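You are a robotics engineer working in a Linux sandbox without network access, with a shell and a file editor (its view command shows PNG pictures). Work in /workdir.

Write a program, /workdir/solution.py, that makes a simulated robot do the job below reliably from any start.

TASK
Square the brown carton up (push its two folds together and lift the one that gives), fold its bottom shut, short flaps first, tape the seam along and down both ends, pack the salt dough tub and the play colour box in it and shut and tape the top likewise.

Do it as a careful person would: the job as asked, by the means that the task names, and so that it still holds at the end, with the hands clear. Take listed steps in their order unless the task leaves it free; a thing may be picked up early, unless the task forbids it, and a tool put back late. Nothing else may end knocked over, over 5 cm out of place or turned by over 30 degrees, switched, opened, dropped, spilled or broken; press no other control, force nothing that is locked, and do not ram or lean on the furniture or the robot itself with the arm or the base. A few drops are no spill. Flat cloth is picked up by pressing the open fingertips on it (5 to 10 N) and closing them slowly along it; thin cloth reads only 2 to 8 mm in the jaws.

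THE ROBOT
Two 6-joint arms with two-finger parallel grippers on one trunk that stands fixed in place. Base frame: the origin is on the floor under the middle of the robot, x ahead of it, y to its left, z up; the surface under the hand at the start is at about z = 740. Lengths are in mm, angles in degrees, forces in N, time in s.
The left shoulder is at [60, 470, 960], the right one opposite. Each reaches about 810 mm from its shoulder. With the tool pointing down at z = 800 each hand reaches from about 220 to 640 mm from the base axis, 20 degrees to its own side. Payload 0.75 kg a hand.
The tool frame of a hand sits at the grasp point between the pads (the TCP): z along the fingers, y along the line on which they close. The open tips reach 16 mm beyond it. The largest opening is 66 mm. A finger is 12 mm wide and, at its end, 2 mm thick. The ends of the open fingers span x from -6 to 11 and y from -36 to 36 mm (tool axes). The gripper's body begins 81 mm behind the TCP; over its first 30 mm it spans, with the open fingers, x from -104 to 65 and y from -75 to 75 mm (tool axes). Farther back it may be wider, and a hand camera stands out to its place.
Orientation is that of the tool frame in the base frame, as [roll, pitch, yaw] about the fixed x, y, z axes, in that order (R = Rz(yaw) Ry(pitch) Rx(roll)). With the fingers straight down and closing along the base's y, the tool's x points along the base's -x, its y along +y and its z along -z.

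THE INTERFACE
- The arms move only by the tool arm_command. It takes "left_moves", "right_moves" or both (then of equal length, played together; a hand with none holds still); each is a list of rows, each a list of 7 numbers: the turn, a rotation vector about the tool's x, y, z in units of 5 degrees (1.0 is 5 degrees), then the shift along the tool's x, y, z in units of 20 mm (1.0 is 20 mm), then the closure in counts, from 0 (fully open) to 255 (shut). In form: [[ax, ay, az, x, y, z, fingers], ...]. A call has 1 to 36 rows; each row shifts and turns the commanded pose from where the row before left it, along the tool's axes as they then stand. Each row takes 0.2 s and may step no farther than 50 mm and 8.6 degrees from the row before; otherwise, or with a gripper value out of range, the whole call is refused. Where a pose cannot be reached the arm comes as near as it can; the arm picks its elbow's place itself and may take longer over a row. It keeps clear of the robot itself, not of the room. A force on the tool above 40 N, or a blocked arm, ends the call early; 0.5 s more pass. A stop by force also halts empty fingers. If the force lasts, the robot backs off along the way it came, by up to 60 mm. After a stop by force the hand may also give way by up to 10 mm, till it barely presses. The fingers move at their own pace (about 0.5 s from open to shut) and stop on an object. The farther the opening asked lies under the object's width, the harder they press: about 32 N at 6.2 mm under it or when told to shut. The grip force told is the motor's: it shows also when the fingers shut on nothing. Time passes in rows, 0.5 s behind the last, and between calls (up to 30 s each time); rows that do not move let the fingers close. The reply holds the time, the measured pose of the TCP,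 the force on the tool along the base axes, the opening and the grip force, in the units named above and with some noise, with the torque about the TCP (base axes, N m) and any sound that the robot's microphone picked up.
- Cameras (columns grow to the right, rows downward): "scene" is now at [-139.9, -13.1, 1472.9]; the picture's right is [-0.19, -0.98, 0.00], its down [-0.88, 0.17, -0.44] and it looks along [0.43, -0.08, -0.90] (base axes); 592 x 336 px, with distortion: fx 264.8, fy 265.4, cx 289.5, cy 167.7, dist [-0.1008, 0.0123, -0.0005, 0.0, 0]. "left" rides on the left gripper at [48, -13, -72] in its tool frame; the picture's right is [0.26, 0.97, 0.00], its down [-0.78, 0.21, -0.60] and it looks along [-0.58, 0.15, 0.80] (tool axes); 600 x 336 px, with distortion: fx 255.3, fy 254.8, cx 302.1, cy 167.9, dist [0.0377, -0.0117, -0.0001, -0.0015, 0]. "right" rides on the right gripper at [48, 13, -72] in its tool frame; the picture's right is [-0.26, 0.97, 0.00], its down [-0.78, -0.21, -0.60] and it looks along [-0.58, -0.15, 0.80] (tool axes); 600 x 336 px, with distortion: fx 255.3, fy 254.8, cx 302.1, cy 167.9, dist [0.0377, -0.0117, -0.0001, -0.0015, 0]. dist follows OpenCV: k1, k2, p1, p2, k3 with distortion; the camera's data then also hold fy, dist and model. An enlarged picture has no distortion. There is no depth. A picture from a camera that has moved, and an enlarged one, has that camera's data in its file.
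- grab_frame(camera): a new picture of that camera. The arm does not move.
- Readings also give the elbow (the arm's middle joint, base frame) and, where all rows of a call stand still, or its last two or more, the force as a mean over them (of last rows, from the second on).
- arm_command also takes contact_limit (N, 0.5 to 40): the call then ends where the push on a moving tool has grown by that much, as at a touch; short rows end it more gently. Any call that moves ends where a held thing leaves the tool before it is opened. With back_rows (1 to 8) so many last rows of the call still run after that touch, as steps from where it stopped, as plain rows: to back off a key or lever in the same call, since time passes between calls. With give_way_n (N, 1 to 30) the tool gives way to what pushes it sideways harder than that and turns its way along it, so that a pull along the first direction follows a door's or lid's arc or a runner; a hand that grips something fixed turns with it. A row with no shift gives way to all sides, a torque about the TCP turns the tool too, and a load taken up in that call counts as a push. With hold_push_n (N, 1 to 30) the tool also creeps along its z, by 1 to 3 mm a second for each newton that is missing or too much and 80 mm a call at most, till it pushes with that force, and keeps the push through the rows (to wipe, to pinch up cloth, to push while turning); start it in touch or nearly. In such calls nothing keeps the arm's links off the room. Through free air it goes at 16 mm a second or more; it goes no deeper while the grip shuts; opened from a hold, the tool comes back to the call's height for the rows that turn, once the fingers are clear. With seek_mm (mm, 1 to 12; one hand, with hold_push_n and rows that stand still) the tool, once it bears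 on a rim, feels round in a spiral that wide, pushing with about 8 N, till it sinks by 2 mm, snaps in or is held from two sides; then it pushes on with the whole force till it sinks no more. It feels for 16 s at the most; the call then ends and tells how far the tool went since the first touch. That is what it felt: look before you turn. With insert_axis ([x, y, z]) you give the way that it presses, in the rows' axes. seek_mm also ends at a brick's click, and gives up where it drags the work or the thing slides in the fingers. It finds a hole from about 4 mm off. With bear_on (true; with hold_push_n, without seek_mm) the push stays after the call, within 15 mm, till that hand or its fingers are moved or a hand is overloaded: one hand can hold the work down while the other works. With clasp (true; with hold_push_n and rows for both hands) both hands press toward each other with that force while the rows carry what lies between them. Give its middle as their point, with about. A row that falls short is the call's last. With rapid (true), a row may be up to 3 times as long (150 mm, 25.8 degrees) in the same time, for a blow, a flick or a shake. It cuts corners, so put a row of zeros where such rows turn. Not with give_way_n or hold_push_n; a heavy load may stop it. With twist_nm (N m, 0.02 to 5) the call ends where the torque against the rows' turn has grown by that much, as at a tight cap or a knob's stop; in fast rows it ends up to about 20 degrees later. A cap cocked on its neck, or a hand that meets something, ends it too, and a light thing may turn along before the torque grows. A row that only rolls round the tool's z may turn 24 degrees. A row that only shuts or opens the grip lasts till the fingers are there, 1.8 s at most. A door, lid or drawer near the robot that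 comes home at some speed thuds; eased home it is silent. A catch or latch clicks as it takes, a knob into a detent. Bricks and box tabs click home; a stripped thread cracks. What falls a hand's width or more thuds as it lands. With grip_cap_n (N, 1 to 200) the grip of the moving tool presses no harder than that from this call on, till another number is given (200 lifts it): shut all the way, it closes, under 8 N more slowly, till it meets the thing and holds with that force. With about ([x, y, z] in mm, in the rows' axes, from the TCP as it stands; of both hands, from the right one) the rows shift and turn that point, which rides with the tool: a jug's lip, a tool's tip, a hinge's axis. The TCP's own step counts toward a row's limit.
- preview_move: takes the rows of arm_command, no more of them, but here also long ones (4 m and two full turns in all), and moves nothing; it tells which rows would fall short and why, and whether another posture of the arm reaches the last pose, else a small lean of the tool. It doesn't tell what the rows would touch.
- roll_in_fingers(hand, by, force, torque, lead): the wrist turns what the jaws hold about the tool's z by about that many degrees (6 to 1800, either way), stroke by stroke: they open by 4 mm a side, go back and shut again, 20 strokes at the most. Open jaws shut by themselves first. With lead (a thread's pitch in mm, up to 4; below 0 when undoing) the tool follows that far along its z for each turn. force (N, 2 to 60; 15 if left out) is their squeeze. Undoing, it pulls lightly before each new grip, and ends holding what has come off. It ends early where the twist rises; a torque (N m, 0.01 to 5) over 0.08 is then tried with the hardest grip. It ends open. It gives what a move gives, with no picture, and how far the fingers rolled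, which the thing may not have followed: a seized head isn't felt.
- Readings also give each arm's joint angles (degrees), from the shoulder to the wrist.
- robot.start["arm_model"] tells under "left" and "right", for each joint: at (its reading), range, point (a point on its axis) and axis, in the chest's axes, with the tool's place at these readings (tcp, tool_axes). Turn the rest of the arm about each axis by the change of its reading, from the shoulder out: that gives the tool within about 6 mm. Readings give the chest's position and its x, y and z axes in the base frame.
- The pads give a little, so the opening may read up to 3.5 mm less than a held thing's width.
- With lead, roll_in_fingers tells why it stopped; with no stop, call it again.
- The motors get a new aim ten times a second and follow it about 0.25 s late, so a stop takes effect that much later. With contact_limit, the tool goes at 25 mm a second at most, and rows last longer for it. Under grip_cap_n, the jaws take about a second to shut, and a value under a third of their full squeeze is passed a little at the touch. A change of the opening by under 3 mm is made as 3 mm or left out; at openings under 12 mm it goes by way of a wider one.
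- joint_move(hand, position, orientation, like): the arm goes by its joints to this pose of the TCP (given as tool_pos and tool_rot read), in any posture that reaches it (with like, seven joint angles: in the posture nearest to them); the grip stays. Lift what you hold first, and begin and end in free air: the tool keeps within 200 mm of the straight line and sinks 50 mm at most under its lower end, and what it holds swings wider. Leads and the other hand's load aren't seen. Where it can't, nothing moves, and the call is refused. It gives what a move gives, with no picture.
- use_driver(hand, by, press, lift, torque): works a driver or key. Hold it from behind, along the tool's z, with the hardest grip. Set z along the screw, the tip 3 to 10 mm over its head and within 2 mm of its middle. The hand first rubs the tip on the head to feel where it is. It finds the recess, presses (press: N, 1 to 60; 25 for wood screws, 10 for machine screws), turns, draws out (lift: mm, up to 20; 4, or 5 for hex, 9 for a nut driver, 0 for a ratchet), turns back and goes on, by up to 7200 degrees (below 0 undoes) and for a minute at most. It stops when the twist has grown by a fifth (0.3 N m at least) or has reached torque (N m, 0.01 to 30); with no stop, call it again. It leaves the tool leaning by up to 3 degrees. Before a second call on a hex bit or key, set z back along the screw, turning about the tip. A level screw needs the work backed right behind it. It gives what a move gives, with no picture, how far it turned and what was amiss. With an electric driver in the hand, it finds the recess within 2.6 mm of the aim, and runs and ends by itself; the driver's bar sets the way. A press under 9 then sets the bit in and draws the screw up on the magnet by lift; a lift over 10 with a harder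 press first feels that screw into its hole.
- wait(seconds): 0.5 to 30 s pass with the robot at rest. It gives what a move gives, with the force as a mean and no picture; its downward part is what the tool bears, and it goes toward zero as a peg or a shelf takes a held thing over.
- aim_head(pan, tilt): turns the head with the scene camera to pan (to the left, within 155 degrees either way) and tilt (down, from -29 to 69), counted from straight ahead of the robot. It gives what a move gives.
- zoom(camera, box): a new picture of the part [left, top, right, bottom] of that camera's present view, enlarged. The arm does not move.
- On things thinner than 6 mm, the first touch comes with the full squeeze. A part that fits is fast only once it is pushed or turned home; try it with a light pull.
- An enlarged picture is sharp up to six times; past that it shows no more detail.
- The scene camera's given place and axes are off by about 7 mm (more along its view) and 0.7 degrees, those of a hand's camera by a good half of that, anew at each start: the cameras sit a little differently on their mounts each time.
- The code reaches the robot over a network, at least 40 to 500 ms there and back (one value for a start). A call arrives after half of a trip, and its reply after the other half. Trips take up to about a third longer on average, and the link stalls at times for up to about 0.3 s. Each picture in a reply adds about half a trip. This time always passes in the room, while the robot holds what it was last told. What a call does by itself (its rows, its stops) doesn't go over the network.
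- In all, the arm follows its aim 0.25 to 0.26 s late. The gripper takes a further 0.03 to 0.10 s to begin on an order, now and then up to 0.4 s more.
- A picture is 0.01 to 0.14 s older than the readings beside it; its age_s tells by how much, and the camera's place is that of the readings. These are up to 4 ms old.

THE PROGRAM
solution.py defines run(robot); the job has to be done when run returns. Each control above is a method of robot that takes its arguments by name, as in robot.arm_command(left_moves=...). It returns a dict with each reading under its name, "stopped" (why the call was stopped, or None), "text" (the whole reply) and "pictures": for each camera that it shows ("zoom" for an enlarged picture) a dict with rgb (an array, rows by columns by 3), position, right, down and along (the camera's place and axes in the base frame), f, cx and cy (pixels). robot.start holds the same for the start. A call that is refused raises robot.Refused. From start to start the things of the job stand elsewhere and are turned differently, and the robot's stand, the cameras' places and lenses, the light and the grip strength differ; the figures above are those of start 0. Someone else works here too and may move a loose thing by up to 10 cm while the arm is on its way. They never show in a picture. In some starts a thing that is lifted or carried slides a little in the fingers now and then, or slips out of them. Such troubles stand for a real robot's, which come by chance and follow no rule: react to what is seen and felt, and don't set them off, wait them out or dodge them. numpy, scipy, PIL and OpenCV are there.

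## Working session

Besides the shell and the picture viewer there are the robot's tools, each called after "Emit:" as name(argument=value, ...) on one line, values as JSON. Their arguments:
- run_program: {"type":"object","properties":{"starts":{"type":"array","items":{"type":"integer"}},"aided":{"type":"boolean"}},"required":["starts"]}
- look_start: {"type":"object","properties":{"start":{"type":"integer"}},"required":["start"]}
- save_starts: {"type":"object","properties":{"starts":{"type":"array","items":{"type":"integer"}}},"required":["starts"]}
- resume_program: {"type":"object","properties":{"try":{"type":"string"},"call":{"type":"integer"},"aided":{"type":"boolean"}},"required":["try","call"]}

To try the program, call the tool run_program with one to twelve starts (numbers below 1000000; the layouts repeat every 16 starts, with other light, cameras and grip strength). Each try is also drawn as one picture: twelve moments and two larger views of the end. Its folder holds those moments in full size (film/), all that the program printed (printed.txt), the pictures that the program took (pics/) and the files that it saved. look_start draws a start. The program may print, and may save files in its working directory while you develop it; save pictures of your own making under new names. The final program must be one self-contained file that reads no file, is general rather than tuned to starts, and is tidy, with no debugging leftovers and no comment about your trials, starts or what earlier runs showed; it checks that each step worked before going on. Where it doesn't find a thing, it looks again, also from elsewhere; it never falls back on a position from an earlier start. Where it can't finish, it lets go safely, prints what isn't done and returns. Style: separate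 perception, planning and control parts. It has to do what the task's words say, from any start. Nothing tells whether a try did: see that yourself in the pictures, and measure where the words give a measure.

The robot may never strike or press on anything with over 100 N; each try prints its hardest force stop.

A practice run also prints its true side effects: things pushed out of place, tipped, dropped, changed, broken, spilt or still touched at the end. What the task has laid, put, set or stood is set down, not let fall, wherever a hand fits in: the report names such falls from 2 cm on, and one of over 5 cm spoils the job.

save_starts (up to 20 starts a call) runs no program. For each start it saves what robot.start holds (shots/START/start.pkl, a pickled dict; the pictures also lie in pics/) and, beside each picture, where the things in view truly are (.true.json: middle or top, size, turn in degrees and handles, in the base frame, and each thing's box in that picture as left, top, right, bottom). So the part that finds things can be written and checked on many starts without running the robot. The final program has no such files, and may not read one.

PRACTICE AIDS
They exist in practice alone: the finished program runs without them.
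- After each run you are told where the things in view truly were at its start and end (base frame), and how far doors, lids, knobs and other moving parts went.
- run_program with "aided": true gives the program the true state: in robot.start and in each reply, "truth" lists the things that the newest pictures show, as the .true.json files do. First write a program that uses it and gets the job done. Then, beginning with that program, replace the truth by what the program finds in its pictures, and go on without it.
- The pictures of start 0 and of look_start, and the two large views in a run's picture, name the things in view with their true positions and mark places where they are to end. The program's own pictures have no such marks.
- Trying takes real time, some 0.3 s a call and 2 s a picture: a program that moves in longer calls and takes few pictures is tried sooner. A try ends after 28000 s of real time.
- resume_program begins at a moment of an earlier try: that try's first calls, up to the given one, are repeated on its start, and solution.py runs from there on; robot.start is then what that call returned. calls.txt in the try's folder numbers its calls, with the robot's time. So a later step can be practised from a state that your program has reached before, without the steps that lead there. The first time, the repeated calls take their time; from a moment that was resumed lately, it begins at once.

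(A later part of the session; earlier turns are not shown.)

```bash
cd /workdir && cat src/g_plan.py
```

```text
# ======================================================================== planning

PLATFORM_EDGE, PLATFORM_TOP = 176.0, 833.0
LEAFLET_SLOPE, CLUTTER_TOP = 0.51, TABLE + 78
HOVER = 85 * Z
REST = {'left': at((330, 340, 990), DOWN), 'right': at((330, -400, 990), DOWN)}
ASIDE = vec(-25, -25, 110, 0, 90, -25)
VIEWPOINTS = np.array([[58, 36, 53, -15, 72, 104], [82, 14, 98, -47, 54, 130], [82, 27, 110, -108, 77, -96],
                       [80, 2, 123, -72, 74, -7], [53, 31, 50, -18, 98, 13], [21, -12, 127, 55, 46, -30],
                       [25, 7, 133, 115, 46, -23], [33, 7, 125, 98, 25, -59]], float)


def posture(hand, q):
    """The tool's pose at joint angles given for the right arm, mirrored for the left."""
    return forward(hand, q * MIRROR[hand])[0]


def stance(yaw, tilt):
    """Fingers down, closing across the direction yaw, their tips ahead of the wrist along it by tilt."""
    return about_z(yaw) @ about_y(-tilt) @ DOWN


def hand_corners(opening):
    """The corners of the gripper's rail, of its two cameras and of the fingers' bulges, in the tool frame."""
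    half = opening / 2 + 23
    return np.vstack([block((-28, -76, -100), (25, 76, -69)), block((-110, -25, -132), (-62, 25, -97)),
                      block((38, -25, -90), (62, 25, -68)), block((-18, -half, -29), (18, half, -20))])


def rim(solids):
    """Points all round the footprint of some solids."""
    hull = cv2.convexHull(np.vstack(solids)[:, :2].astype(np.float32))[:, 0].astype(float)
    return np.vstack([np.linspace(a, b, int(np.linalg.norm(b - a) / 12) + 1, endpoint=False)
                      for a, b in zip(hull, np.roll(hull, 1, axis=0))])


class Room:
    """The free space over the table, with some of the job's things, and perhaps the open carton, standing on it."""

    def __init__(self, table_map, places, carton=None):
        self.map, self.edge, self.carton = table_map, table_map.edge, carton
        solids = [solid for thing, place in places.items() for solid in placed(place, thing.body)]
        taken = table_map.taken.copy()
        for solid in solids + ([] if carton is None else placed(carton, [block(-HALF_SIZE, HALF_SIZE)])):
            cv2.fillConvexPoly(taken, cv2.convexHull(table_map.cells(solid)[:, ::-1].astype(np.int32)), 1)
        self.distance = table_map.CELL * (cv2.distanceTransform(1 - taken, cv2.DIST_L2, 5)
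                                          - cv2.distanceTransform(taken, cv2.DIST_L2, 5))

    def gap(self, points):
        """How far points on the table lie from what stands there."""
        cells = self.map.cells(points)
        return self.distance[cells[..., 0], cells[..., 1]]

    def clearance(self, points):
        """How near the nearest of these points in the air comes to the table, the platform, a leaflet or a thing."""
        x, _, z = points.T
        leaflet = self.map.back_line[self.map.cells(points)[:, 1]] + LEAFLET_SLOPE * (z - TABLE) - x
        gaps = [z - TABLE, np.maximum(x - PLATFORM_EDGE, z - PLATFORM_TOP), leaflet, np.maximum(self.gap(points), z - CLUTTER_TOP)]
        if self.carton is not None:
            beside = (abs((points - self.carton.p) @ self.carton.R) - HALF_SIZE)[:, :2].max(1)
            gaps.append(np.maximum(beside, z - TABLE - LID - RIM) - 8)
        return np.min(gaps)

    def ease(self, hand, poses, opening=66):
        """How comfortably a hand takes these poses; below zero it cannot."""
        margins = [25.0]
        for pose in poses:
            margins += [1.5 * (joint_margin(hand, pose) - 6), self.clearance(placed(pose, [hand_corners(opening)])[0])]
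        return min(margins)


class Bite:
    """Where the fingertips take the tub or the box: how far ahead of its middle, how high, and at which tilts."""

    def __init__(self, ahead, height, tilts):
        self.ahead, self.height, self.tilts = ahead, height, tilts

    def grip(self, place, yaw, tilt):
        return at(place.p + about_z(yaw) @ vec(self.ahead, 0, self.height), stance(yaw, tilt))

    def at_tilt(self, tilt):
        return Bite(self.ahead, self.height, [tilt])


PARKING = {TUB: Bite(0, 42, (0, 20, -20, 35)), BOX: Bite(0, 27, (0, 20, -20, 35))}
PACKING = {TUB: Bite(0, 44, [20]), BOX: Bite(20, 34, [22])}


def grips(thing, place, bite):
    """The tool poses that take the tub or the box from above."""
    yaws = range(0, 360, 20) if thing is TUB else heading(place) + vec(0, 180)
    return [(tilt, bite.grip(place, yaw, tilt)) for tilt in bite.tilts for yaw in yaws]


def best_grip(room, hand, thing, place, bite):
    """The ease, tilt and tool pose of the best grip of this hand on a thing."""
    def merit(grip):
        tilt, pose = grip
        ease = room.ease(hand, [pose, pose + HOVER])
        return ease - 0.2 * abs(tilt) - (0.03 * abs(inverse(hand, pose)[5]) if ease > 0 else 0)
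    tilt, pose = max(grips(thing, place, bite), key=merit)
    return room.ease(hand, [pose, pose + HOVER]), tilt, pose


def stowing(carton, thing):
    """The left hand's pose that sets the tub or the box on the carton's floor; it leans the tub, to keep clear of the flaps."""
    along, across, yaw, lean = (58, -20, 18, 16) if thing is TUB else (-10, -12, 0, 0)
    place, bite = carton * upright(along, across, yaw, 2 * BOARD - LID), PACKING[thing]
    return bite.grip(place, heading(place) - 90, bite.tilts[0]).turned(place.R @ Y * -lean, place(-TUB_RADIUS, 0, 0))


class Stations:
    """Where the carton is squared up, where it is folded and taped, and where it is packed."""

    def __init__(self, room, gun):
        beside_gun = np.vstack(placed(gun, GUN.body))[:, 1].max() + 310
        y = np.clip(beside_gun, -80, 15)
        self.squaring = upright(min(400, room.map.back(y - 240, y + 100) - 135), y)
        self.taping = upright(min(max(350, room.edge + 88), room.map.back(-250, 0) - 172), -115, 135)
        self.packing = upright(min(self.taping.p[0] - 5, room.map.back(-70, 130) - 168), 30, 90)

    def spare(self, points):
        """How far points on the table lie from where the carton and the hands will work."""
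        x, y = np.moveaxis(points[..., :2] - self.squaring.p[:2], -1, 0)
        return np.minimum.reduce([y - 185, np.maximum(y - 255, abs(x) - 30),
                                  np.maximum(y - 215, np.maximum(-x, x - 110)), points[..., 1] - self.packing.p[1] - 120])


def parking_margin(room, stations, thing, place):
    outline = rim(placed(place, thing.body))
    return min(room.gap(outline).min() - 8, stations.spare(outline).min(), outline[:, 0].min() - room.edge - 4)


def spots(room, stations, thing, place, midway=False):
    """Places to set a thing down, the best first: out of the way, or midway within both hands' reach."""
    grid = np.stack(np.meshgrid(np.arange(240, 560, 10.0), np.arange(-60, 370, 10.0)), -1).reshape(-1, 2)
    ranked = []
    for yaw in ([0] if thing is TUB else [0, 45, 90, 135]):
        outline = grid[:, None] + rim(placed(upright(0, 0, yaw), thing.body))
        margin = np.minimum(room.gap(outline).min(1) - 8, outline[..., 0].min(1) - room.edge - 4)
        if midway:
            merit = np.minimum(margin, 15) - 0.15 * np.hypot(grid[:, 0] - 300, 2 * grid[:, 1])
        else:
            merit = (np.minimum(np.minimum(margin, stations.spare(outline).min(1)), 20)
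                     - 0.02 * np.linalg.norm(grid - place.p[:2], axis=1) - 0.04 * abs(grid[:, 0] - 350))
        ranked += [(merit[i], *grid[i], yaw) for i in np.flatnonzero(margin > 0)]
    return [upright(*entry[1:]) for entry in sorted(ranked, reverse=True)[:60]]


def carrying_height(room, thing, start, end):
    """Just off the table where the way is free, else over all that stands on it."""
    way = np.linspace(start.p, end.p, 30)
    reach = np.linalg.norm(rim(thing.body), axis=1).max()
    return 18.0 if room.gap(way).min() > reach + 12 else CLUTTER_TOP - TABLE + 10


def sliding_route(room, start, goal):
    """Poses of the flat carton on its way to a goal, each nudged clear of what stands near."""
    centre = FLAT_CARTON.anchor * (1, 1, 0)
    turning = wrap(heading(goal) - heading(start))
    count = int(max(np.linalg.norm(goal(centre) - start(centre)) / 25, abs(turning) / 6)) + 2
    nudges = np.array([(dx, dy, 0) for dx, dy in product(range(-60, 61, 6), repeat=2)], float)
    route, last = [], np.zeros(3)
    for share in np.arange(1, count + 1) / count:
        pose = at(start(centre) + (goal(centre) - start(centre)) * share, start.R @ about_z(turning * share), centre)
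        gaps = room.gap(rim(placed(pose, FLAT_CARTON.body)) + nudges[:, None, :2]).min(1)
        merit = np.minimum(gaps, 14) - 0.1 * np.linalg.norm(nudges, axis=1) - 0.1 * np.linalg.norm(nudges - last, axis=1)
        last = nudges[np.argmax(merit)]
        route.append(pose + last)
    return route + [goal]


def sliding_grips(room, route):
    """The hands' poses on the flat carton, in its frame, that serve along a whole route: both hands', or the right one's."""
    def best(hand, y, yaws):
        def ease(grip):
            return room.ease(hand, [pose * grip + lift for pose in route[::2] + route[-1:] for lift in (0 * Z, 50 * Z)])
        grip = max((at((0, y, 9), stance(yaw, tilt)) for yaw in yaws for tilt in (0, 15, 28, 40)),
                   key=lambda grip: ease(grip) - 20 * grip.R[2, 2])
        return grip if ease(grip) > 0 else None
    both = {'left': best('left', 50, range(-105, -10, 15)), 'right': best('right', -190, range(15, 110, 15))}
    if all(both.values()):
        return both
    alone = best('right', -70, range(-20, 100, 15))
    if alone is None:
        raise Failed('the flat carton lies out of reach')
    return {'right': alone}


SQUEEZE = ((8, 6), (14, 6), (14, 10), (14, 14), (14, 18), (14, 22), (20, 19), (30, 13), (45, 8.5), (60, 7), (75, 6), (87, 5.5))


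def raised(angle):
    """How the top of the lying carton has moved, in its frame, when the side walls stand at angle."""
    return WIDTH * vec(0, -cosd(angle), sind(angle))


def fold_prop(place, y, z, angle):
    """The shut left hand at the lying carton's left fold, leaning away from walls that stand at angle."""
    return at(place(0, y, z), place.R @ turn((-np.interp(angle, (30, 75), (36, 45)), 0, 0)) @ DOWN)


def fold_lifter(place, angle, height, out, rise):
    """The open right hand with its outer fingertip at the right fold, which it meets at height while that lies flat."""
    below = BOARD + raised(2)[2] - height + np.interp(angle, (15, 45, 75), (0, 3, 5))
    point = vec(0, -LENGTH / 2 - 1 - 2.5 * sind(angle) - out, BOARD - below + rise) + raised(angle)
    return at(place(point), place.R @ turn((12, 0, 0)) @ stance(0, np.interp(angle, (30, 80), (0, 20))), OUTER)


def top_presser(place, angle, rise):
    """The open right hand with its inner fingertip on top of the lying carton."""
    yaw, lean, pitch = (np.interp(angle, (87, 100, 125), values) for values in ((0, 0, 30), (3, -6, -6), (20, 25, 35)))
    R = place.R @ about_z(yaw) @ turn((lean, 0, 0)) @ stance(0, pitch)
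    return at(place(vec(-6, -38, 2 * BOARD + rise) + raised(angle)), R, INNER)


def flap_pinch():
    """The right hand's pose on the long flap at -y of the standing carton, in the carton's frame."""
    return at((-15, -WIDTH / 2 - BOARD / 2, HEIGHT / 2 + 39), about_y(-25) @ DOWN)


def as_standing(place):
    """The frame that the squared, lying carton has when it stands, its end toward the robot being the upper one."""
    return place * Pose((0, 0, WIDTH / 2 + BOARD), np.column_stack([Y, -Z, -X]))


def raising_route(place, goal):
    """Poses of the carton as it is turned up about its far edge and drawn in toward a goal."""
    lying, edge = as_standing(place), place(RIM, 0, 0)
    route = [lying.turned(place.R @ Y * angle, edge) + place.R @ vec(-back, -0.9 * angle, 3 + 0.1 * angle)
             for angle, back in ((15, 30), (30, 77), (50, 150), (70, 192), (90, 235))]
    return route + [goal + 12 * Z]


def leaning(carton, along, across, closing):
    """Fingers down with the wrist leaning toward the carton's +x by along and its +y by across; closing is in its axes."""
    return carton.R @ frame(-vec(np.tan(np.radians(along)), np.tan(np.radians(across)), 1), closing)


def short_flap(side, angle, reach, across):
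    """Where a fingertip bears on the short flap at the carton's +x or -x end, and the way that it pushes."""
    normal = vec(side * cosd(angle), 0, sind(angle))
    hinge = vec(side * LENGTH / 2, across, HEIGHT / 2 - 3)
    return hinge + reach * vec(-side * sind(angle), 0, cosd(angle)) + (4.2 + 0.8 * cosd(angle)) * normal, -normal


def long_flap(side, angle, reach, along):
    """Where a fingertip bears on the long flap at the carton's +y or -y side, and the way that it pushes."""
    normal = vec(0, side * cosd(angle), sind(angle))
    hinge = vec(along, side * WIDTH / 2, HEIGHT / 2 + 1)
    return hinge + reach * vec(0, -side * sind(angle), cosd(angle)) + 5.5 * normal, -normal


def flap_holder(carton, angle, reach):
    """The open left hand with its outer finger on the long flap at -y; once that is shut, the inner one is on the other."""
    return at(carton(long_flap(-1, angle, reach, 66)[0]), leaning(carton, 30, 0, -Y), INNER * (0, 1, 1))


GUN_HANG, GUN_TURNING = 43, vec(400, -420, 1040)
WALL = HALF_SIZE[0] + ROLLER_RADIUS


def gun_grip(place, zero):
    """The right hand's pose on the lying gun's handle, as square to it as the wrist's range allows."""
    poses = [at(place(GUN_HANDLE + GUN_MIDDLE * Z), place.R @ about_z(180 + off) @ DOWN)
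             for off in sorted(range(-16, 17), key=abs)]
    for pose in poses:
        joints = [inverse('right', pose + lift) for lift in (0 * Z, HOVER)]
        if all(q is not None and abs(q[5] - zero[5]) < JOINT_HIGH[5] - 3 and abs(q[5]) < 178 for q in joints):
            return pose
    raise Failed('the tape gun lies out of reach')


def gun_hold(hang):
    """The tool's pose in the gun's frame when the gun hangs down from the fingers by this angle."""
    return at(GUN_HANDLE, about_y(-hang) @ about_z(180) @ DOWN)


def gun_raised(grip, angle, held=GUN_HANDLE):
    """The hand's pose when it has raised the gun's handle by angle, the gun's toe staying on the table."""
    lying = grip * gun_hold(0).inverse()
    return at(lying.turned(lying.R @ Y * angle, lying(GUN_TOE))(held), grip.R)


def gun_shown(carton):
    """The hand's pose that shows the hanging gun to the head, turned the way that it will tape."""
    return at(GUN_TURNING, about_z(heading(carton) - 90) @ DOWN)


def gun_turning(start, end):
    """Poses between two with the fingers down, the wrist turning the way round that its range allows."""
    first, last = (inverse('right', pose) for pose in (start, end))
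    return [at(start(TIP) + (end(TIP) - start(TIP)) * share, forward('right', first + (last - first) * share)[0].R)
            for share in np.linspace(0, 1, 7)[1:]]


def taping_gun(carton, along, height, lean):
    """The gun's pose with its roller over the seam, its handle leaning ahead by lean."""
    return at(carton(along, 0, height), carton.R @ about_y(lean) @ np.column_stack([-Z, -X, Y]), ROLLER)


def seam_holder(carton):
    """The shut left hand on the taped seam, behind the gun."""
    return at(carton(-42, -10, LID), leaning(carton, 36, -29, (-0.6, -0.8, 0)))


WRIST = np.vstack([block((-35, -35, z), (35, 35, z + 25)) for z in (-240, -190, -140)])
BARE, SHALLOW, CONTENTS = 30.0, 80.0, 42.0


class Clasp:
    """How both hands hold the carton by its end walls: the point midway between them, their tilt, roll, opening and force."""

    def __init__(self, middle, tilt=26.0, roll=0.0, opening=66.0, force=8.0):
        self.middle, self.tilt, self.roll, self.opening, self.force = middle, tilt, roll, opening, force

    def pose(self, hand, out=0.0):
        """The hand with its fingertips on its end wall, or that far out from it."""
        side = 1 if hand == 'left' else -1
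        R = about_y(side * self.tilt) @ about_z(90 + side * (90 + self.roll)) @ DOWN
        tips = block((-3.5, -self.opening / 2 - 2, 0), (8.5, self.opening / 2 + 2, 0)) @ R.T
        return self.middle * at(side * (HALF_SIZE[0] + out - (side * (tips - 2.5 * R[:, 0]))[:, 0].min()) * X, R, TIP + 2.5 * X)


def between(corners, step, spin):
    """Poses through some corners, no farther apart than a step and a spin."""
    poses = corners[:1]
    for one, other in zip(corners, corners[1:]):
        count = np.ceil(max(np.linalg.norm(other.p - one.p) / step, np.linalg.norm(rotvec(one.R.T @ other.R)) / spin))
        poses += [one.toward(other, share) for share in np.arange(1, count + 1) / max(count, 1)]
    return poses


def shifting_route(carton, station, height, pivot):
    """Clasps at a height that slide the carton to a station: only along its length, and turning about its weight's place."""
    corners = [Pose(carton(pivot, 0, height + 4), carton.R)]
    goal = Pose((*station(pivot, 0, 0)[:2], corners[0].p[2]), station.R)
    aside = goal.inverse()(corners[0].p)[1]
    if abs(aside) > 12 and abs(wrap(heading(carton) - heading(goal))) < 20:
        corners.append(Pose(corners[0].p, about_z(100 if heading(goal) > 112 else 120)))
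    crossing = sind(heading(corners[-1]) - heading(goal))
    if abs(crossing) > 0.25:
        corners.append(corners[-1] - corners[-1].R @ X * aside / crossing)
    corners += [Pose(corners[-1].p, goal.R), goal]
    return [Clasp(place - place.R @ X * pivot) for place in between(corners, 25, 9)]


def flipping_route(carton, height):
    """Clasps that lift the carton off its head, turn it over about its long axis at a height, and stand it on its bottom."""
    clasp = lambda z, tilt, roll: Clasp(Pose((*carton.p[:2], TABLE + z), carton.R), tilt, roll, opening=14, force=12)
    return ([clasp(RIM - BARE + rise, SHALLOW, 90) for rise in (0, 14)] + [clasp(height - 10, 86, 90)]
            + [clasp(height, 90, roll) for roll in np.linspace(90, 270, 7)]
            + [clasp(height - 15, 85, 270)] + [clasp(LID + BARE + rise, SHALLOW, 270) for rise in (18, 6, -3)])


def flipping_ease(room, carton, height):
    """How far the hands stay from everything, and from their joints' limits, while they turn the carton over."""
    poses = [(hand, clasp.pose(hand, out)) for clasp in flipping_route(carton, height) for hand in HANDS for out in (0, 25)]
    return min(min(room.ease(hand, [pose], 14), room.clearance(placed(pose, [WRIST])[0])) for hand, pose in poses)


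def flipping_place(room, packing):
    """Where, and how high, the carton is best turned over: low, and near the packing station."""
    options = [(packing - shift * Y, height) for shift in range(0, 161, 16) for height in (140, 170, 200)]
    return max(options, key=lambda option: min(flipping_ease(room, *option), 14) + 0.03 * option[0].p[1] - 0.05 * option[1])
```

```bash
cd /workdir && cat src/b_control.py src/d_things.py
```

```text
# ======================================================================== control

OPEN, SHUT = 0, 255
RESTING_FORCE, SINKING_FORCE = vec(0, 0, -1.7), 4.5


def closure(opening):
    return int(SHUT * (1 - opening / 66))


class Arm:
    """What the program knows of one arm: its aim, its command and the play in its joints."""

    def __init__(self, hand, reading):
        self.hand, self.zero = hand, np.zeros(6)
        self.read(reading)
        self.closure, self.push = OPEN if self.opening > 60 else SHUT, np.zeros(3)
        self.rebase()

    def read(self, reading):
        get = lambda name: np.array(reading[f'{self.hand}_{name}'], float)
        told = Pose(get('tool_pos'), Rotation.from_euler('xyz', get('tool_rot'), degrees=True).as_matrix())
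        self.force, self.opening = get('wrist_force'), float(get('opening'))
        self.q = get('joint angles')[[0, 1, 3, 4, 5, 6]] * MIRROR[self.hand] + self.zero
        self.pose = forward(self.hand, self.q)[0] * self.told(self.q).inverse() * told

    def told(self, q):
        """The pose that the motors tell, and must be told, when the joints truly stand at q."""
        return forward(self.hand, q - self.zero)[0]

    def felt_command(self):
        """Where the command must stand, to judge by the measured pose and the motors' force."""
        q = self.measured_joints()
        return self.told(q + yielding(self.hand, q, RESTING_FORCE - self.force)[0])

    def measured_joints(self):
        q = inverse(self.hand, self.pose, self.q)
        return self.q if q is None else q

    def rebase(self, command=None):
        """Aim at the measured pose, after the robot has set its command by itself."""
        self.aim, self.q_aim, self.trim = self.pose, self.measured_joints(), np.zeros(6)
        self.command, self.unsure = command or self.felt_command(), command is None
        lead, friction = yielding(self.hand, self.q_aim, self.push)
        q = inverse(self.hand, self.command, self.q_aim)
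        self.play = np.zeros(6) if q is None else np.clip(wrap(q + self.zero - self.q_aim - lead) / friction, -1, 1)

    def row_to(self, aim):
        """One row that brings the tool to aim, allowing for load and friction in the joints."""
        q = inverse(self.hand, within_reach(self.hand, aim), self.q_aim)
        self.play = np.clip(self.play + wrap(q - self.q_aim) / 0.15, -1, 1)
        self.aim, self.q_aim = aim, q
        lead, friction = yielding(self.hand, q, self.push)
        return self.row(self.told(q + lead + friction * self.play + self.trim))

    def row(self, command):
        """The row that takes the command there, or as far that way as a row may go."""
        step = self.command.inverse() * command
        shift, spin = step.p, rotvec(step.R)
        shift = shift * min(1, 49.5 / max(np.linalg.norm(shift), 1e-9))
        spin = spin * min(1, 8.5 / max(np.linalg.norm(spin), 1e-9))
        self.command = self.command * Pose(shift, turn(spin))
        return [*map(float, spin / 5), *map(float, shift / 20), int(self.closure)]

    def point(self, local=TIP):
        return self.pose(local)


class Rig:
    """The robot's two arms and its cameras."""

    def __init__(self, robot):
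        self.robot = robot
        self.arms = {hand: Arm(hand, robot.start) for hand in HANDS}
        self.left, self.right = self.arms['left'], self.arms['right']
        self.reply = self.readings = robot.start
        self.heard = ''

    def call(self, name, **arguments):
        self.reply = getattr(self.robot, name)(**arguments)
        self.heard += self.reply['text'].partition('heard:')[2].partition('\n')[0]
        if 'left_tool_pos' in self.reply:
            self.readings = self.reply
            for arm in self.arms.values():
                arm.read(self.reply)
        return self.reply

    def set_zeros(self, calibration):
        for hand, arm in self.arms.items():
            arm.zero = calibration.joints(hand)
            arm.read(self.readings)
            arm.rebase(arm.command)

    def swing(self, arm, pose):
        """Go to a pose by the joints, through free air."""
        q = inverse(arm.hand, within_reach(arm.hand, pose))
        command = arm.told(q + yielding(arm.hand, q, arm.push)[0])
        self.call('joint_move', hand=arm.hand, position=command.p.tolist(),
                  orientation=Rotation.from_matrix(command.R).as_euler('xyz', degrees=True).tolist(),
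                  like=np.insert(q * MIRROR[arm.hand], 2, 0).tolist())
        if self.reply['stopped']:
            self.recover(arm)
            raise Stopped('a swing was stopped')
        arm.rebase(command)

    def move(self, paths, step=30.0, spin=6.0, ease=True, **options):
        """Lead one arm or both through lists of poses, in step with each other."""
        paths = {arm: [path] if isinstance(path, Pose) else list(path) for arm, path in paths.items()}
        legs = max(len(path) for path in paths.values())
        last = {arm: arm.aim for arm in paths}
        moments = []
        for leg in range(legs):
            goal = {arm: path[min(leg, len(path) - 1)] for arm, path in paths.items()}
            length = max(max(np.linalg.norm(goal[arm].p - last[arm].p) / step,
                             np.linalg.norm(rotvec(last[arm].R.T @ goal[arm].R)) / spin) for arm in paths)
            count = max(1, int(np.ceil(length - 1e-6)))
            shares = list(np.arange(1, count + 1) / count)
            if ease and leg == legs - 1 and length * step / count > 12:
                shares.insert(-1, 1 - 0.2 / count)
            moments += [{arm: last[arm].toward(goal[arm], share) for arm in paths} for share in shares]
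            last = goal
        for first in range(0, len(moments), 36):
            self.play(moments[first:first + 36], **options)

    def travel(self, goals, **options):
        """Go straight to far poses, each wrist turning the way round that its joints allow."""
        paths = {}
        for arm, goal in goals.items():
            q = inverse(arm.hand, within_reach(arm.hand, goal))
            paths[arm] = [at(arm.aim(TIP) + (goal(TIP) - arm.aim(TIP)) * share,
                             forward(arm.hand, arm.q_aim + (q - arm.q_aim) * share)[0].R) for share in (1 / 3, 2 / 3, 1)]
        self.move(paths, **options)

    def play(self, moments, **options):
        """Send one call's worth of aims."""
        rows = {f'{arm.hand}_moves': [arm.row_to(moment[arm]) for moment in moments] for arm in moments[0]}
        reply = self.call('arm_command', **rows, **options)
        if reply['stopped']:
            self.recover(*moments[0])
            raise Stopped(reply['stopped'])
        for arm in moments[0]:
            if f'{arm.hand} hand out of reach' in reply['text']:
                arm.rebase()

    def recover(self, *moved):
        """Take up the commands again after a stop. A hand that was only holding something down presses again."""
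        others_reset = "row's line" not in self.reply['stopped']
        for arm in self.arms.values():
            aim = arm.aim
            if arm in moved or others_reset:
                arm.rebase()
            if arm not in moved and others_reset and arm.push.any():
                self.call('arm_command', **{f'{arm.hand}_moves': [arm.row_to(aim) for _ in range(2)]})

    def resync(self, arm):
        """In free air, tell the arm its command anew if a stop has left that uncertain."""
        if arm.unsure:
            self.swing(arm, arm.aim)

    def settle(self, *arms, within=1.5, tries=3):
        """Trim the joints till the tool rests where it is aimed."""
        for _ in range(tries):
            off = [arm for arm in arms if np.linalg.norm(arm.point() - arm.aim(TIP)) > within]
            if not off:
                break
            for arm in off:
                error = wrap(arm.q_aim - arm.measured_joints())
                wrong = np.abs(error) > 0.07
                back = wrong & (error * arm.play < 0)
                arm.trim += np.where(wrong, error, 0)
                arm.play = np.where(back, np.sign(error) * 0.7, arm.play)
            self.play([{arm: arm.aim for arm in off}])

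    def grip(self, arm, closure, **options):
        arm.closure = closure
        self.call('arm_command', **{f'{arm.hand}_moves': [[0, 0, 0, 0, 0, 0, int(closure)]]}, **options)
        return arm.opening

    def press(self, arm, push):
        """Stand still and exert this force."""
        arm.push = np.array(push, float)
        self.move({arm: [arm.aim, arm.aim]})

    def touch(self, arm, depth, force=3.5):
        """Sink straight down, by depth at the most, till the tool meets something. True if it did."""
        friction_to_come = max(0.0, SINKING_FORCE - arm.push[2] - arm.force[2])
        rows = [arm.row(arm.command - 4 * Z) for _ in range(int(np.ceil(depth / 4)))]
        stopped = self.call('arm_command', **{f'{arm.hand}_moves': rows}, contact_limit=force + friction_to_come)['stopped']
        if not stopped:
            arm.rebase(arm.command)
        elif "row's line" in stopped:
            arm.rebase(arm.command + (arm.felt_command().p - arm.command.p) * Z)
        else:
            arm.rebase()
        arm.unsure = True
        return bool(stopped)


# ======================================================================== the things' shapes

TABLE = 740.0
LENGTH, WIDTH, HEIGHT, FLAP, BOARD = 200.0, 140.0, 96.0, 70.0, 3.5
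LONG_CREASE, SHORT_CREASE = 380.0, 260.0
TUB_RADIUS, TUB_HEIGHT, BOX_SIZE = 28.0, 63.0, vec(95, 45, 50)
ROLLER, ROLLER_RADIUS = vec(141.5, -50.5, 0), 12.0


def block(low, high):
    return np.array([[x, y, z] for x in (low[0], high[0]) for y in (low[1], high[1]) for z in (low[2], high[2])], float)


def cylinder(x, y, radius, low, high):
    return np.array([[x + radius * cosd(a), y + radius * sind(a), z] for a in range(0, 360, 15) for z in (low, high)])


def placed(pose, solids):
    return [solid @ pose.R.T + pose.p for solid in solids]


def upright(x, y, yaw=0.0, z=TABLE):
    return Pose((x, y, z), about_z(yaw))


def heading(pose):
    return np.degrees(np.arctan2(pose.R[1, 0], pose.R[0, 0]))


def close_to(one, other, distance, angle):
    return np.linalg.norm((one.p - other.p)[:2]) < distance and abs(wrap(heading(one) - heading(other))) < angle


class Thing:
    """A thing that lies on the table: its body, and the coloured parts that it is known by."""

    def __init__(self, name, body, colours, marks, anchor, symmetry, zone, printed=False):
        self.name, self.body, self.colours, self.marks = name, body, colours, marks or body
        self.anchor, self.symmetry, self.zone, self.printed = vec(*anchor), symmetry, zone, printed


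TUB = Thing('salt dough tub', [cylinder(0, 0, TUB_RADIUS, 0, TUB_HEIGHT)], ['purple'],
            [cylinder(0, 0, TUB_RADIUS, TUB_HEIGHT - 9, TUB_HEIGHT)], (0, 0, 60), None, 'left')
BOX = Thing('play colour box', [block(BOX_SIZE * (-0.5, -0.5, 0), BOX_SIZE * (0.5, 0.5, 1))], ['yellow'],
            None, (0, 0, 28), 180, 'left', printed=True)
FLAT_CARTON = Thing('brown carton', [block((-118, -240, 3), (118, 100, 9))], ['card'], None, (0, -70, 6), 180, 'middle')
GUN_MIDDLE, GUN_WEIGHT = 29.0, 4.5
GUN_HANDLE, GUN_TOE = vec(-50, -18, -5), vec(150, -18, -29)
GUN_RED = [block((-154, -28, -16), (-31, -8, 16)), cylinder(35, 10, 35.5, 25, 28)]
GUN_ROLL = [cylinder(35, 10, 52, -24, 26)]
GUN_TAPE = [np.vstack([cylinder(*ROLLER[:2], ROLLER_RADIUS, -24, 24), [(80, 35, -24), (80, 35, 24)]])]
GUN_NOSE = [block((80, -63, -29), (154, -26, 25))]
GUN = Thing('tape gun', placed(Pose(GUN_MIDDLE * Z), GUN_RED + GUN_ROLL + GUN_NOSE), ['red'],
            placed(Pose(GUN_MIDDLE * Z), GUN_RED), (-93, -18, 33), 360, 'right')


def lying_tube(angle):
    """The carton on its front wall, its side walls raised by angle, in the flat carton's frame."""
    up, out = vec(0, -cosd(angle), sind(angle)), vec(0, sind(angle), cosd(angle)) * BOARD
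    left, right = vec(0, LENGTH / 2, BOARD), vec(0, -LENGTH / 2, BOARD)
    section = [left - BOARD * Z, left + out, right - BOARD * Z, right - out]
    section += [point + WIDTH * up for point in (left + BOARD * Z, left + out, right + BOARD * Z, right - out)]
    return [np.array([point + x * X for point in section for x in (-HEIGHT / 2 - FLAP, HEIGHT / 2 + FLAP)])]


OPEN_END, SHUT_END = (0, 0), (90, 90)


def carton_parts(upper, lower, skew=0.0):
    """The standing carton's walls and flaps about its middle; upper and lower are the short and the long flaps' angles."""
    parts = []
    for yaw in (0, 90, 180, 270):
        long = yaw % 180 > 0
        out, half, crease = (WIDTH / 2, LENGTH / 2, HEIGHT / 2 + 1) if long else (LENGTH / 2, WIDTH / 2, HEIGHT / 2 - 3)
        side = [block((out, -half - 1, -crease), (out + BOARD, half + 1, crease))]
        for end, angles in ((1, upper), (-1, lower)):
            flap = block((0, 3 - half, 0), (BOARD, half - 3, FLAP)) @ about_y(-angles[long]).T
            side.append((flap + (out, 0, crease)) * (1, 1, end))
        parts += [part @ about_z(yaw).T for part in side]
    return [part + np.outer(part[:, 1], X) * sind(skew) for part in parts]


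LID, RIM = HEIGHT / 2 + 3, HEIGHT / 2 + 1 + FLAP
HALF_SIZE = vec(LENGTH / 2 + BOARD, WIDTH / 2 + BOARD, LID)
```

```bash
cd /workdir && cat src/e_sight.py; cat dev/b.sh dev/final.sh dev/l.sh dev/m.sh
```

```text
# ======================================================================== perception: colours and outlines

PALETTE = {'table': (0, 0), 'grey': (0.13, -0.08), 'card': (0.36, -0.47), 'roll': (0.56, -0.92),
           'yellow': (0.22, -0.98), 'red': (1.2, -0.25), 'purple': (0.52, 0.57), 'blue': (-0.63, 0.55)}
ZONES = {'left': block((220, -100, TABLE), (700, 480, TABLE)), 'middle': block((180, -440, TABLE), (740, 220, TABLE)),
         'right': block((220, -760, TABLE), (720, -180, TABLE))}
BEHIND = block((480, -340, TABLE), (800, 120, TABLE + 60))


def tint(rgb):
    """Red and blue against green, and brightness, all as logarithms."""
    light = np.log(np.asarray(rgb, np.float32) + 4)
    return np.stack([light[..., 0] - light[..., 1], light[..., 2] - light[..., 1], light.max(-1)], -1)


def tints(view, table):
    """The tint of each pixel against that of the table."""
    return tint(cv2.GaussianBlur(view.rgb.astype(np.float32), (0, 0), 0.9)) - table


def table_tint(views):
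    """The tint of the table top, which is the bluest of what fills much of it."""
    grid = np.stack(np.meshgrid(np.arange(290, 500, 6), np.arange(-450, 450, 6), TABLE), -1).reshape(-1, 3)
    samples = []
    for view in views:
        pixels = view.project(grid).round().astype(int)
        pixels = pixels[(pixels >= 0).all(1) & (pixels < view.size).all(1)]
        samples.append(tint(cv2.blur(view.rgb, (3, 3))[pixels[:, 1], pixels[:, 0]]))
    samples = np.vstack(samples)
    samples = samples[samples[:, 2] > np.percentile(samples[:, 2], 90) - 0.45]
    blueness = samples[:, 1] - samples[:, 0]
    return np.median(samples[blueness > np.percentile(blueness, 85) - 0.1], axis=0)


class Evidence:
    """For each pixel of a view, how far it speaks for (1) or against (-1) a thing of some colours being there."""

    def __init__(self, view, table, colours, neutral=()):
        seen = tints(view, table)
        distance = {name: np.hypot(seen[..., 0] - u, seen[..., 1] - v) for name, (u, v) in PALETTE.items()}
        nearest = lambda names: np.min([distance[name] for name in names], axis=0)
        own, other = nearest(colours), nearest([name for name in PALETTE if name not in colours])
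        self.view, self.weights = view, np.clip(2 * (other - own) / (other + own), -1, 1)
        self.weights[(seen[..., 2] < -0.55) & (nearest(('grey', 'table')) < np.minimum(own, 0.25))] = 0
        if neutral:
            self.weights[nearest(neutral) <= np.minimum(own, other)] = 0

    def outline(self, solids):
        """The weights round the solids' outline, and a mask of the outline within them."""
        corners = [self.view.project(solid) for solid in solids]
        low = np.clip(np.floor(np.vstack(corners).min(0)), 0, self.view.size - 1).astype(int)
        high = np.clip(np.ceil(np.vstack(corners).max(0)), 0, self.view.size - 1).astype(int) + 1
        window = self.weights[low[1]:high[1], low[0]:high[0]]
        mask = np.zeros(window.shape, np.uint8)
        for points in corners:
            hull = cv2.convexHull(np.clip((points - low) * 16, -1e5, 1e5).round().astype(np.int32))
            cv2.fillConvexPoly(mask, hull, 1, cv2.LINE_8, 4)
        return window, mask.view(bool)

    def score(self, solids):
        window, mask = self.outline(solids)
        return float(window[mask].sum())

    def share(self, solids):
        """The shares of the solids' outline that speak for and against them."""
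        window, mask = self.outline(solids)
        inside = window[mask] if mask.any() else np.zeros(1)
        return float((inside > 0.2).mean()), float((inside < -0.2).mean())

    def fill_print(self, size, near=None):
        """Take no notice of specks of other colours, up to this size in mm."""
        point = self.view.at_height(self.view.size / 2, TABLE)[0] if near is None else near
        distance = (point - self.view.pose.p) @ self.view.pose.R[:, 2]
        width = 2 * int(size * self.view.focal[0] / np.clip(distance, 90, 1000) / 2) + 3
        self.weights = cv2.morphologyEx(self.weights, cv2.MORPH_CLOSE,
                                        cv2.getStructuringElement(cv2.MORPH_ELLIPSE, (width, width)))

    def overrule(self, solids, weight):
        window, mask = self.outline(solids)
        window[mask] = weight

    def discount(self, backdrop):
        """Take no notice of the colour where an earlier view from the same place showed it already."""
        mapping = backdrop.view.matrix() @ backdrop.view.pose.R.T @ self.view.pose.R @ np.linalg.inv(self.view.matrix())
        before = cv2.warpPerspective(cv2.dilate(backdrop.weights, np.ones((3, 3))), mapping, self.weights.shape[::-1],
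                                     flags=cv2.WARP_INVERSE_MAP | cv2.INTER_LINEAR, borderValue=-1)
        self.weights[(before > -0.2) & (self.weights > 0)] = 0

    def blobs(self, z, least_area):
        """Where the patches of the colour lie, if they are at height z and as large as that (in mm2)."""
        count, _, stats, centres = cv2.connectedComponentsWithStats((self.weights > 0.3).astype(np.uint8))
        places = self.view.at_height(centres[1:], z) if count > 1 else np.zeros((0, 3))
        areas = stats[1:, cv2.CC_STAT_AREA] * (np.linalg.norm(places - self.view.pose.p, axis=1) / self.view.focal[0]) ** 2
        return places[areas > least_area]


def best_fit(score, starts, steps, rounds=2):
    """The values near the best of the starts that score the highest."""
    values, steps = np.array(max(starts, key=score), float), np.asarray(steps, float)
    for size in 0.4 ** np.arange(rounds):
        simplex = np.vstack([np.zeros(len(steps)), np.eye(len(steps))]) * size
        values = values + steps * minimize(
            lambda change: -score(values + steps * change), simplex[0], method='Nelder-Mead',
            options=dict(initial_simplex=simplex - size / 3, xatol=0.02, fatol=1e9, adaptive=len(steps) > 3)).x
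    return values


def locate(thing, view, table, near=None):
    """The likeliest place of a thing on the table in one view, and whether it truly shows there."""
    evidence = Evidence(view, table, thing.colours)
    if thing.printed:
        evidence.fill_print(22, near and near(0, 0, BOX_SIZE[2]))
    count = 3 if thing.symmetry else 2
    marks = lambda values: placed(upright(*values), thing.marks)
    if near is None:
        starts = [(*(place - about_z(yaw) @ thing.anchor)[:2], yaw)[:count]
                  for place in evidence.blobs(TABLE + thing.anchor[2], 800) if 150 < place[0] < 750
                  for yaw in (np.arange(-0.5, 0.5, 1 / 24) * thing.symmetry if thing.symmetry else [0])]
    else:
        starts = [(*near.p[:2], heading(near))[:count]]
    if not starts:
        return None, False
    values = best_fit(lambda values: evidence.score(marks(values)), starts, [12, 12, 8][:count], rounds=3)
    shown, against = evidence.share(marks(values))
    return upright(*values), shown > 0.45 and against < 0.22


def held_gun(view, table, tool, hold):
    """The tool's pose in the frame of the gun that it holds, starting from a guess; None if no gun shows there."""
    red, whole = Evidence(view, table, ['red']), Evidence(view, table, ['red', 'roll', 'card'])
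    changed = lambda values: hold.turned(values[0] * Y, GUN_HANDLE) + values[1] * X
    parts = lambda values, solids: placed(tool * changed(values).inverse(), solids)
    score = lambda values: red.score(parts(values, GUN_RED)) + whole.score(parts(values, GUN_RED + GUN_ROLL + GUN_TAPE))
    values = best_fit(score, list(product(range(-20, 21, 5), range(-45, 16, 10))), (6, 10), 3)
    shown, against = whole.share(parts(values, GUN_ROLL + GUN_TAPE))
    return changed(values) if shown > 0.6 and against < 0.15 else None


class TableMap:
    """Where things other than the job's own stand on the table, where its near edge is and where the leaflets begin."""

    CELL, CORNER, SHAPE = 4.0, vec(100, -760), (175, 350)

    def __init__(self, views, table, own_solids):
        grid = np.moveaxis(np.indices(self.SHAPE), 0, -1) * self.CELL + self.CORNER
        taken = np.ones(self.SHAPE, np.uint8)
        for view in views:
            seen = tints(view, table)
            own = np.zeros(seen.shape[:2], np.uint8)
            for solid in own_solids:
                cv2.fillConvexPoly(own, cv2.convexHull(view.project(solid).round().astype(np.int32)), 1)
            bare = (np.hypot(seen[..., 0], seen[..., 1]) < 0.075) & (seen[..., 2] > -0.85)
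            bare |= cv2.dilate(own, np.ones((13, 13), np.uint8)) > 0
            pixels = view.project(np.dstack([grid, np.full(self.SHAPE, TABLE)])).round().astype(int)
            shown = (pixels >= 0).all(-1) & (pixels < view.size).all(-1)
            taken[shown] = ~bare[pixels[shown, 1], pixels[shown, 0]]
        taken = cv2.morphologyEx(taken, cv2.MORPH_OPEN, np.ones((3, 3), np.uint8))
        x, y = grid[:, 0, 0], grid[0, :, 1]
        self.edge = float(np.percentile(x[np.argmin(taken[:, abs(y) < 300], axis=0)], 70))
        taken[x < self.edge + 16] = 0
        boards = cv2.morphologyEx(cv2.morphologyEx(taken, cv2.MORPH_CLOSE, np.ones((5, 5), np.uint8)), cv2.MORPH_OPEN,
                                  np.ones((20, 40), np.uint8)) * (x[:, None] > 440)
        self.taken, self.back_line = taken, np.where(boards.any(0), x[np.argmax(boards, axis=0)], x[-1])

    def cells(self, points):
        index = np.round((np.asarray(points)[..., :2] - self.CORNER) / self.CELL).astype(int)
        return np.clip(index, 0, np.array(self.SHAPE) - 1)

    def back(self, low, high):
        """The nearest x at which a leaflet begins between two values of y."""
        first, last = self.cells([(0, low), (0, high)])[:, 1]
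        return float(self.back_line[first:last + 1].min())


# ======================================================================== perception: looking

class Eyes:
    """Takes pictures and finds the job's things in them."""

    def __init__(self, rig):
        self.rig, self.calibration, self.tints = rig, Calibration(), {}
        self.overview = self.backdrop = None

    def shot(self, camera, box=None):
        """The camera's name, its picture as the robot tells it, and the told joint angles of its arm."""
        if box is None:
            picture = self.rig.call('grab_frame', camera=camera)['pictures'][camera]
        else:
            picture = self.rig.call('zoom', camera=camera, box=[int(v) for v in box])['pictures']['zoom']
        arm = self.rig.arms.get(camera)
        return camera, View(picture), arm and arm.measured_joints() - arm.zero

    def corrected(self, shot):
        camera, view, q = shot
        view = copy(view)
        view.pose = self.calibration.camera(camera, view.pose, q)
        return view

    def calibrate(self, shots):
        """Learn the joints' zeros, the cameras' places and the colour of the light. False if too little was seen."""
        sightings = self.calibration.fit(shots)
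        for camera in ('scene', *HANDS):
            chosen = [i for i, shot in enumerate(shots) if shot[0] == camera]
            if sightings[chosen].sum() < 100:
                return False
            self.tints[camera] = table_tint([self.corrected(shots[i]) for i in chosen])
        self.overview = self.view('scene')
        return True

    def view(self, camera):
        return self.corrected(self.shot(camera))

    def zoom(self, solids, margin=12):
        """An enlarged view from the head that takes in these solids."""
        pixels, size = self.overview.project(np.vstack(solids)), self.overview.size
        scale = np.clip(((np.ptp(pixels, axis=0) + 2 * margin) / size).max(), 1 / 6, 1)
        low = np.clip((pixels.min(0) + pixels.max(0) - size * scale) / 2, 0, size * (1 - scale))
        return self.corrected(self.shot('scene', [*low, *(low + size * scale)]))

    def find(self, thing, camera='scene', near=None):
        """Where a thing stands on the table; None if this camera does not show it."""
        table = self.tints[camera]
        if camera != 'scene':
            place, shows = locate(thing, self.view(camera), table, near)
            return place if shows else None
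        for zone in [None] * (near is not None) + sorted(ZONES, key=lambda name: name != thing.zone):
            place = locate(thing, self.zoom([ZONES[zone]], 0), table)[0] if zone else near
            if place is not None:
                place, shows = locate(thing, self.zoom(placed(place, thing.body)), table, place)
                if shows:
                    return place
        return None

    def fit(self, shape, starts, steps, colours=('card',), neutral=()):
        """The values of a shape that fit the head's view the best; None if the shape does not show."""
        view = self.zoom([solid for start in starts for solid in shape(*start)], 22)
        evidence = Evidence(view, self.tints['scene'], colours, neutral)
        evidence.discount(self.backdrop)
        values = best_fit(lambda values: evidence.score(shape(*values)), starts, steps, rounds=3)
        shown, against = evidence.share(shape(*values))
        return values if shown > 0.45 and against < 0.12 else None

    def tube(self, near):
        """The place of the lying carton and the angle that its walls are raised by."""
        shape = lambda x, y, yaw, angle: placed(upright(x, y, yaw), lying_tube(np.clip(angle, 0, 135)))
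        starts = [(near.p[0], near.p[1] + dy, heading(near), angle) for dy in range(-60, 61, 20) for angle in range(2, 120, 11)]
        values = self.fit(shape, starts, (12, 12, 6, 10))
        return (None, None) if values is None else (upright(*values[:3]), np.clip(values[3], 0, 135))

    def carton(self, near, upper, lower):
        """The place of the standing carton's middle, with its upper and lower flaps at these angles."""
        place = lambda x, y, yaw: upright(x, y, yaw, TABLE + (LID if lower == SHUT_END else RIM))
        starts = [(near.p[0] + dx, near.p[1] + dy, heading(near) + yaw, 0)
                  for dx, dy, yaw in product((-25, 0, 25), (-25, 0, 25), range(-90, 90, 15))]
        values = self.fit(lambda x, y, yaw, skew: placed(place(x, y, yaw), carton_parts(upper, lower, np.clip(skew, -9, 9))),
                          starts, (12, 12, 6, 4), ('card', 'roll'), ('yellow', 'purple'))
        return None if values is None else place(*values[:2], 112 + wrap(values[2] - 112, 180))

    def taped(self, carton, ends=True):
        """Whether tape shows, against the card on both sides, all along the seam on top and down the near end."""
        view = self.zoom(placed(carton, [block(HALF_SIZE * (-1, -1, 0), HALF_SIZE)]), 12)
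        seen = cv2.blur(tints(view, self.tints['scene']), (7, 7))[..., :2]
        tint_at = lambda *point: seen[tuple(np.clip(view.project(carton(*point)[None])[0], 0, view.size - 1).astype(int)[::-1])]
        places = [(along, LID, 0.15) for along in range(-80, 81, 20)] + [(HALF_SIZE[0], 24, 0.045)] * ends
        return all(np.linalg.norm(tint_at(along, 0, z) - tint_at(along, across, z)) > contrast
                   for along, z, contrast in places for across in (-48, 48))

    def inside(self, thing, carton):
        """Whether the tub or the box shows within the open carton."""
        mouth = placed(carton, [block((-LENGTH / 2, -WIDTH / 2, RIM), (LENGTH / 2, WIDTH / 2, RIM))])
        return Evidence(self.zoom(mouth), self.tints['scene'], thing.colours).share(mouth)[0] > 0.012

    def gun_hold(self, tool, guess):
        """The pose of the tool in the frame of the gun that hangs from it."""
        return held_gun(self.zoom(placed(tool * guess.inverse(), GUN_RED + GUN_TAPE), 22), self.tints['scene'], tool, guess)

    def note_backdrop(self, table_map):
        """Remember where the leaflets behind the work are printed in the carton's colour."""
        self.backdrop = Evidence(self.zoom([BEHIND], 0), self.tints['scene'], ['card'])
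        self.backdrop.overrule([block((0, -900, TABLE), (table_map.back(-250, 0) + 4, 900, TABLE))], -1)

    def table_map(self, places):
        own = [solid for thing, place in places.items() for solid in placed(place, thing.body)]
        views = [self.view('scene')] + [self.zoom([ZONES[zone]], 0) for zone in ('middle', 'left')]
        return TableMap(views, self.tints['scene'], own)
#!/bin/bash
# build the debugging version: b.sh ["run-prefixes" ck|- -] [until]; an experiment(job) or extra hooks may be given in $X (a file)
cd /workdir; st=""; if [ -n "$1" ] && [ "$1" != - ]; then for p in $1; do for d in runs/$p*; do [ -f $d/ck_$2.txt ] || continue; read n s < $d/ck_$2.txt; st="$st $s"; echo -n "$(basename $d):$n  "; done; done; echo; fi
{ cat src/a_base.py src/d_things.py src/c_calibration.py src/e_sight.py $(ls src/f_*.py 2>/dev/null) src/g_plan.py src/b_control.py src/h_job.py dev/dbg2.py dev/hooks.py $X; echo "STATE='$st'.split()"; echo "UNTIL=${3:-None}"; } > solution.py; python3 -m pyflakes solution.py 2>/dev/null | grep -v "unable to detect\|redefinition\|imported but"; python3 -m py_compile solution.py
#!/bin/bash
cd /workdir; cat src/a_base.py src/d_things.py src/c_calibration.py src/e_sight.py $(ls src/f_*.py 2>/dev/null) src/g_plan.py src/b_control.py src/h_job.py src/z_run.py > solution.py; python3 -m pyflakes solution.py; python3 -m py_compile solution.py; wc -l solution.py
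#!/bin/bash
# logs of the last call's runs; l.sh [grep-v pattern]
cd /workdir; n=$(ls runs|tail -1|cut -c1-3); for d in runs/${n}_*; do echo "# $d"; grep -v -E "${1:-^zzz}" $d/log.txt | cut -c1-170 | tail -${N:-150}; done
#!/bin/bash
# montage of the last call's runs: m.sh cols scale globs...
cd /workdir; n=${R:-$(ls runs|tail -1|cut -c1-3)}; c=$1; s=$2; shift 2; python3 -c "import cv2,numpy as np; cv2.imwrite('view/m.png',np.zeros((8,8,3),'uint8'))"
f=$(for d in runs/${n}*; do for g in "$@"; do ls $d/$g.png 2>/dev/null; done | sort -u; done | tail -${K:-24}); [ -n "$f" ] && python3 dev/mont.py view/m.png $c $s $f; true
```

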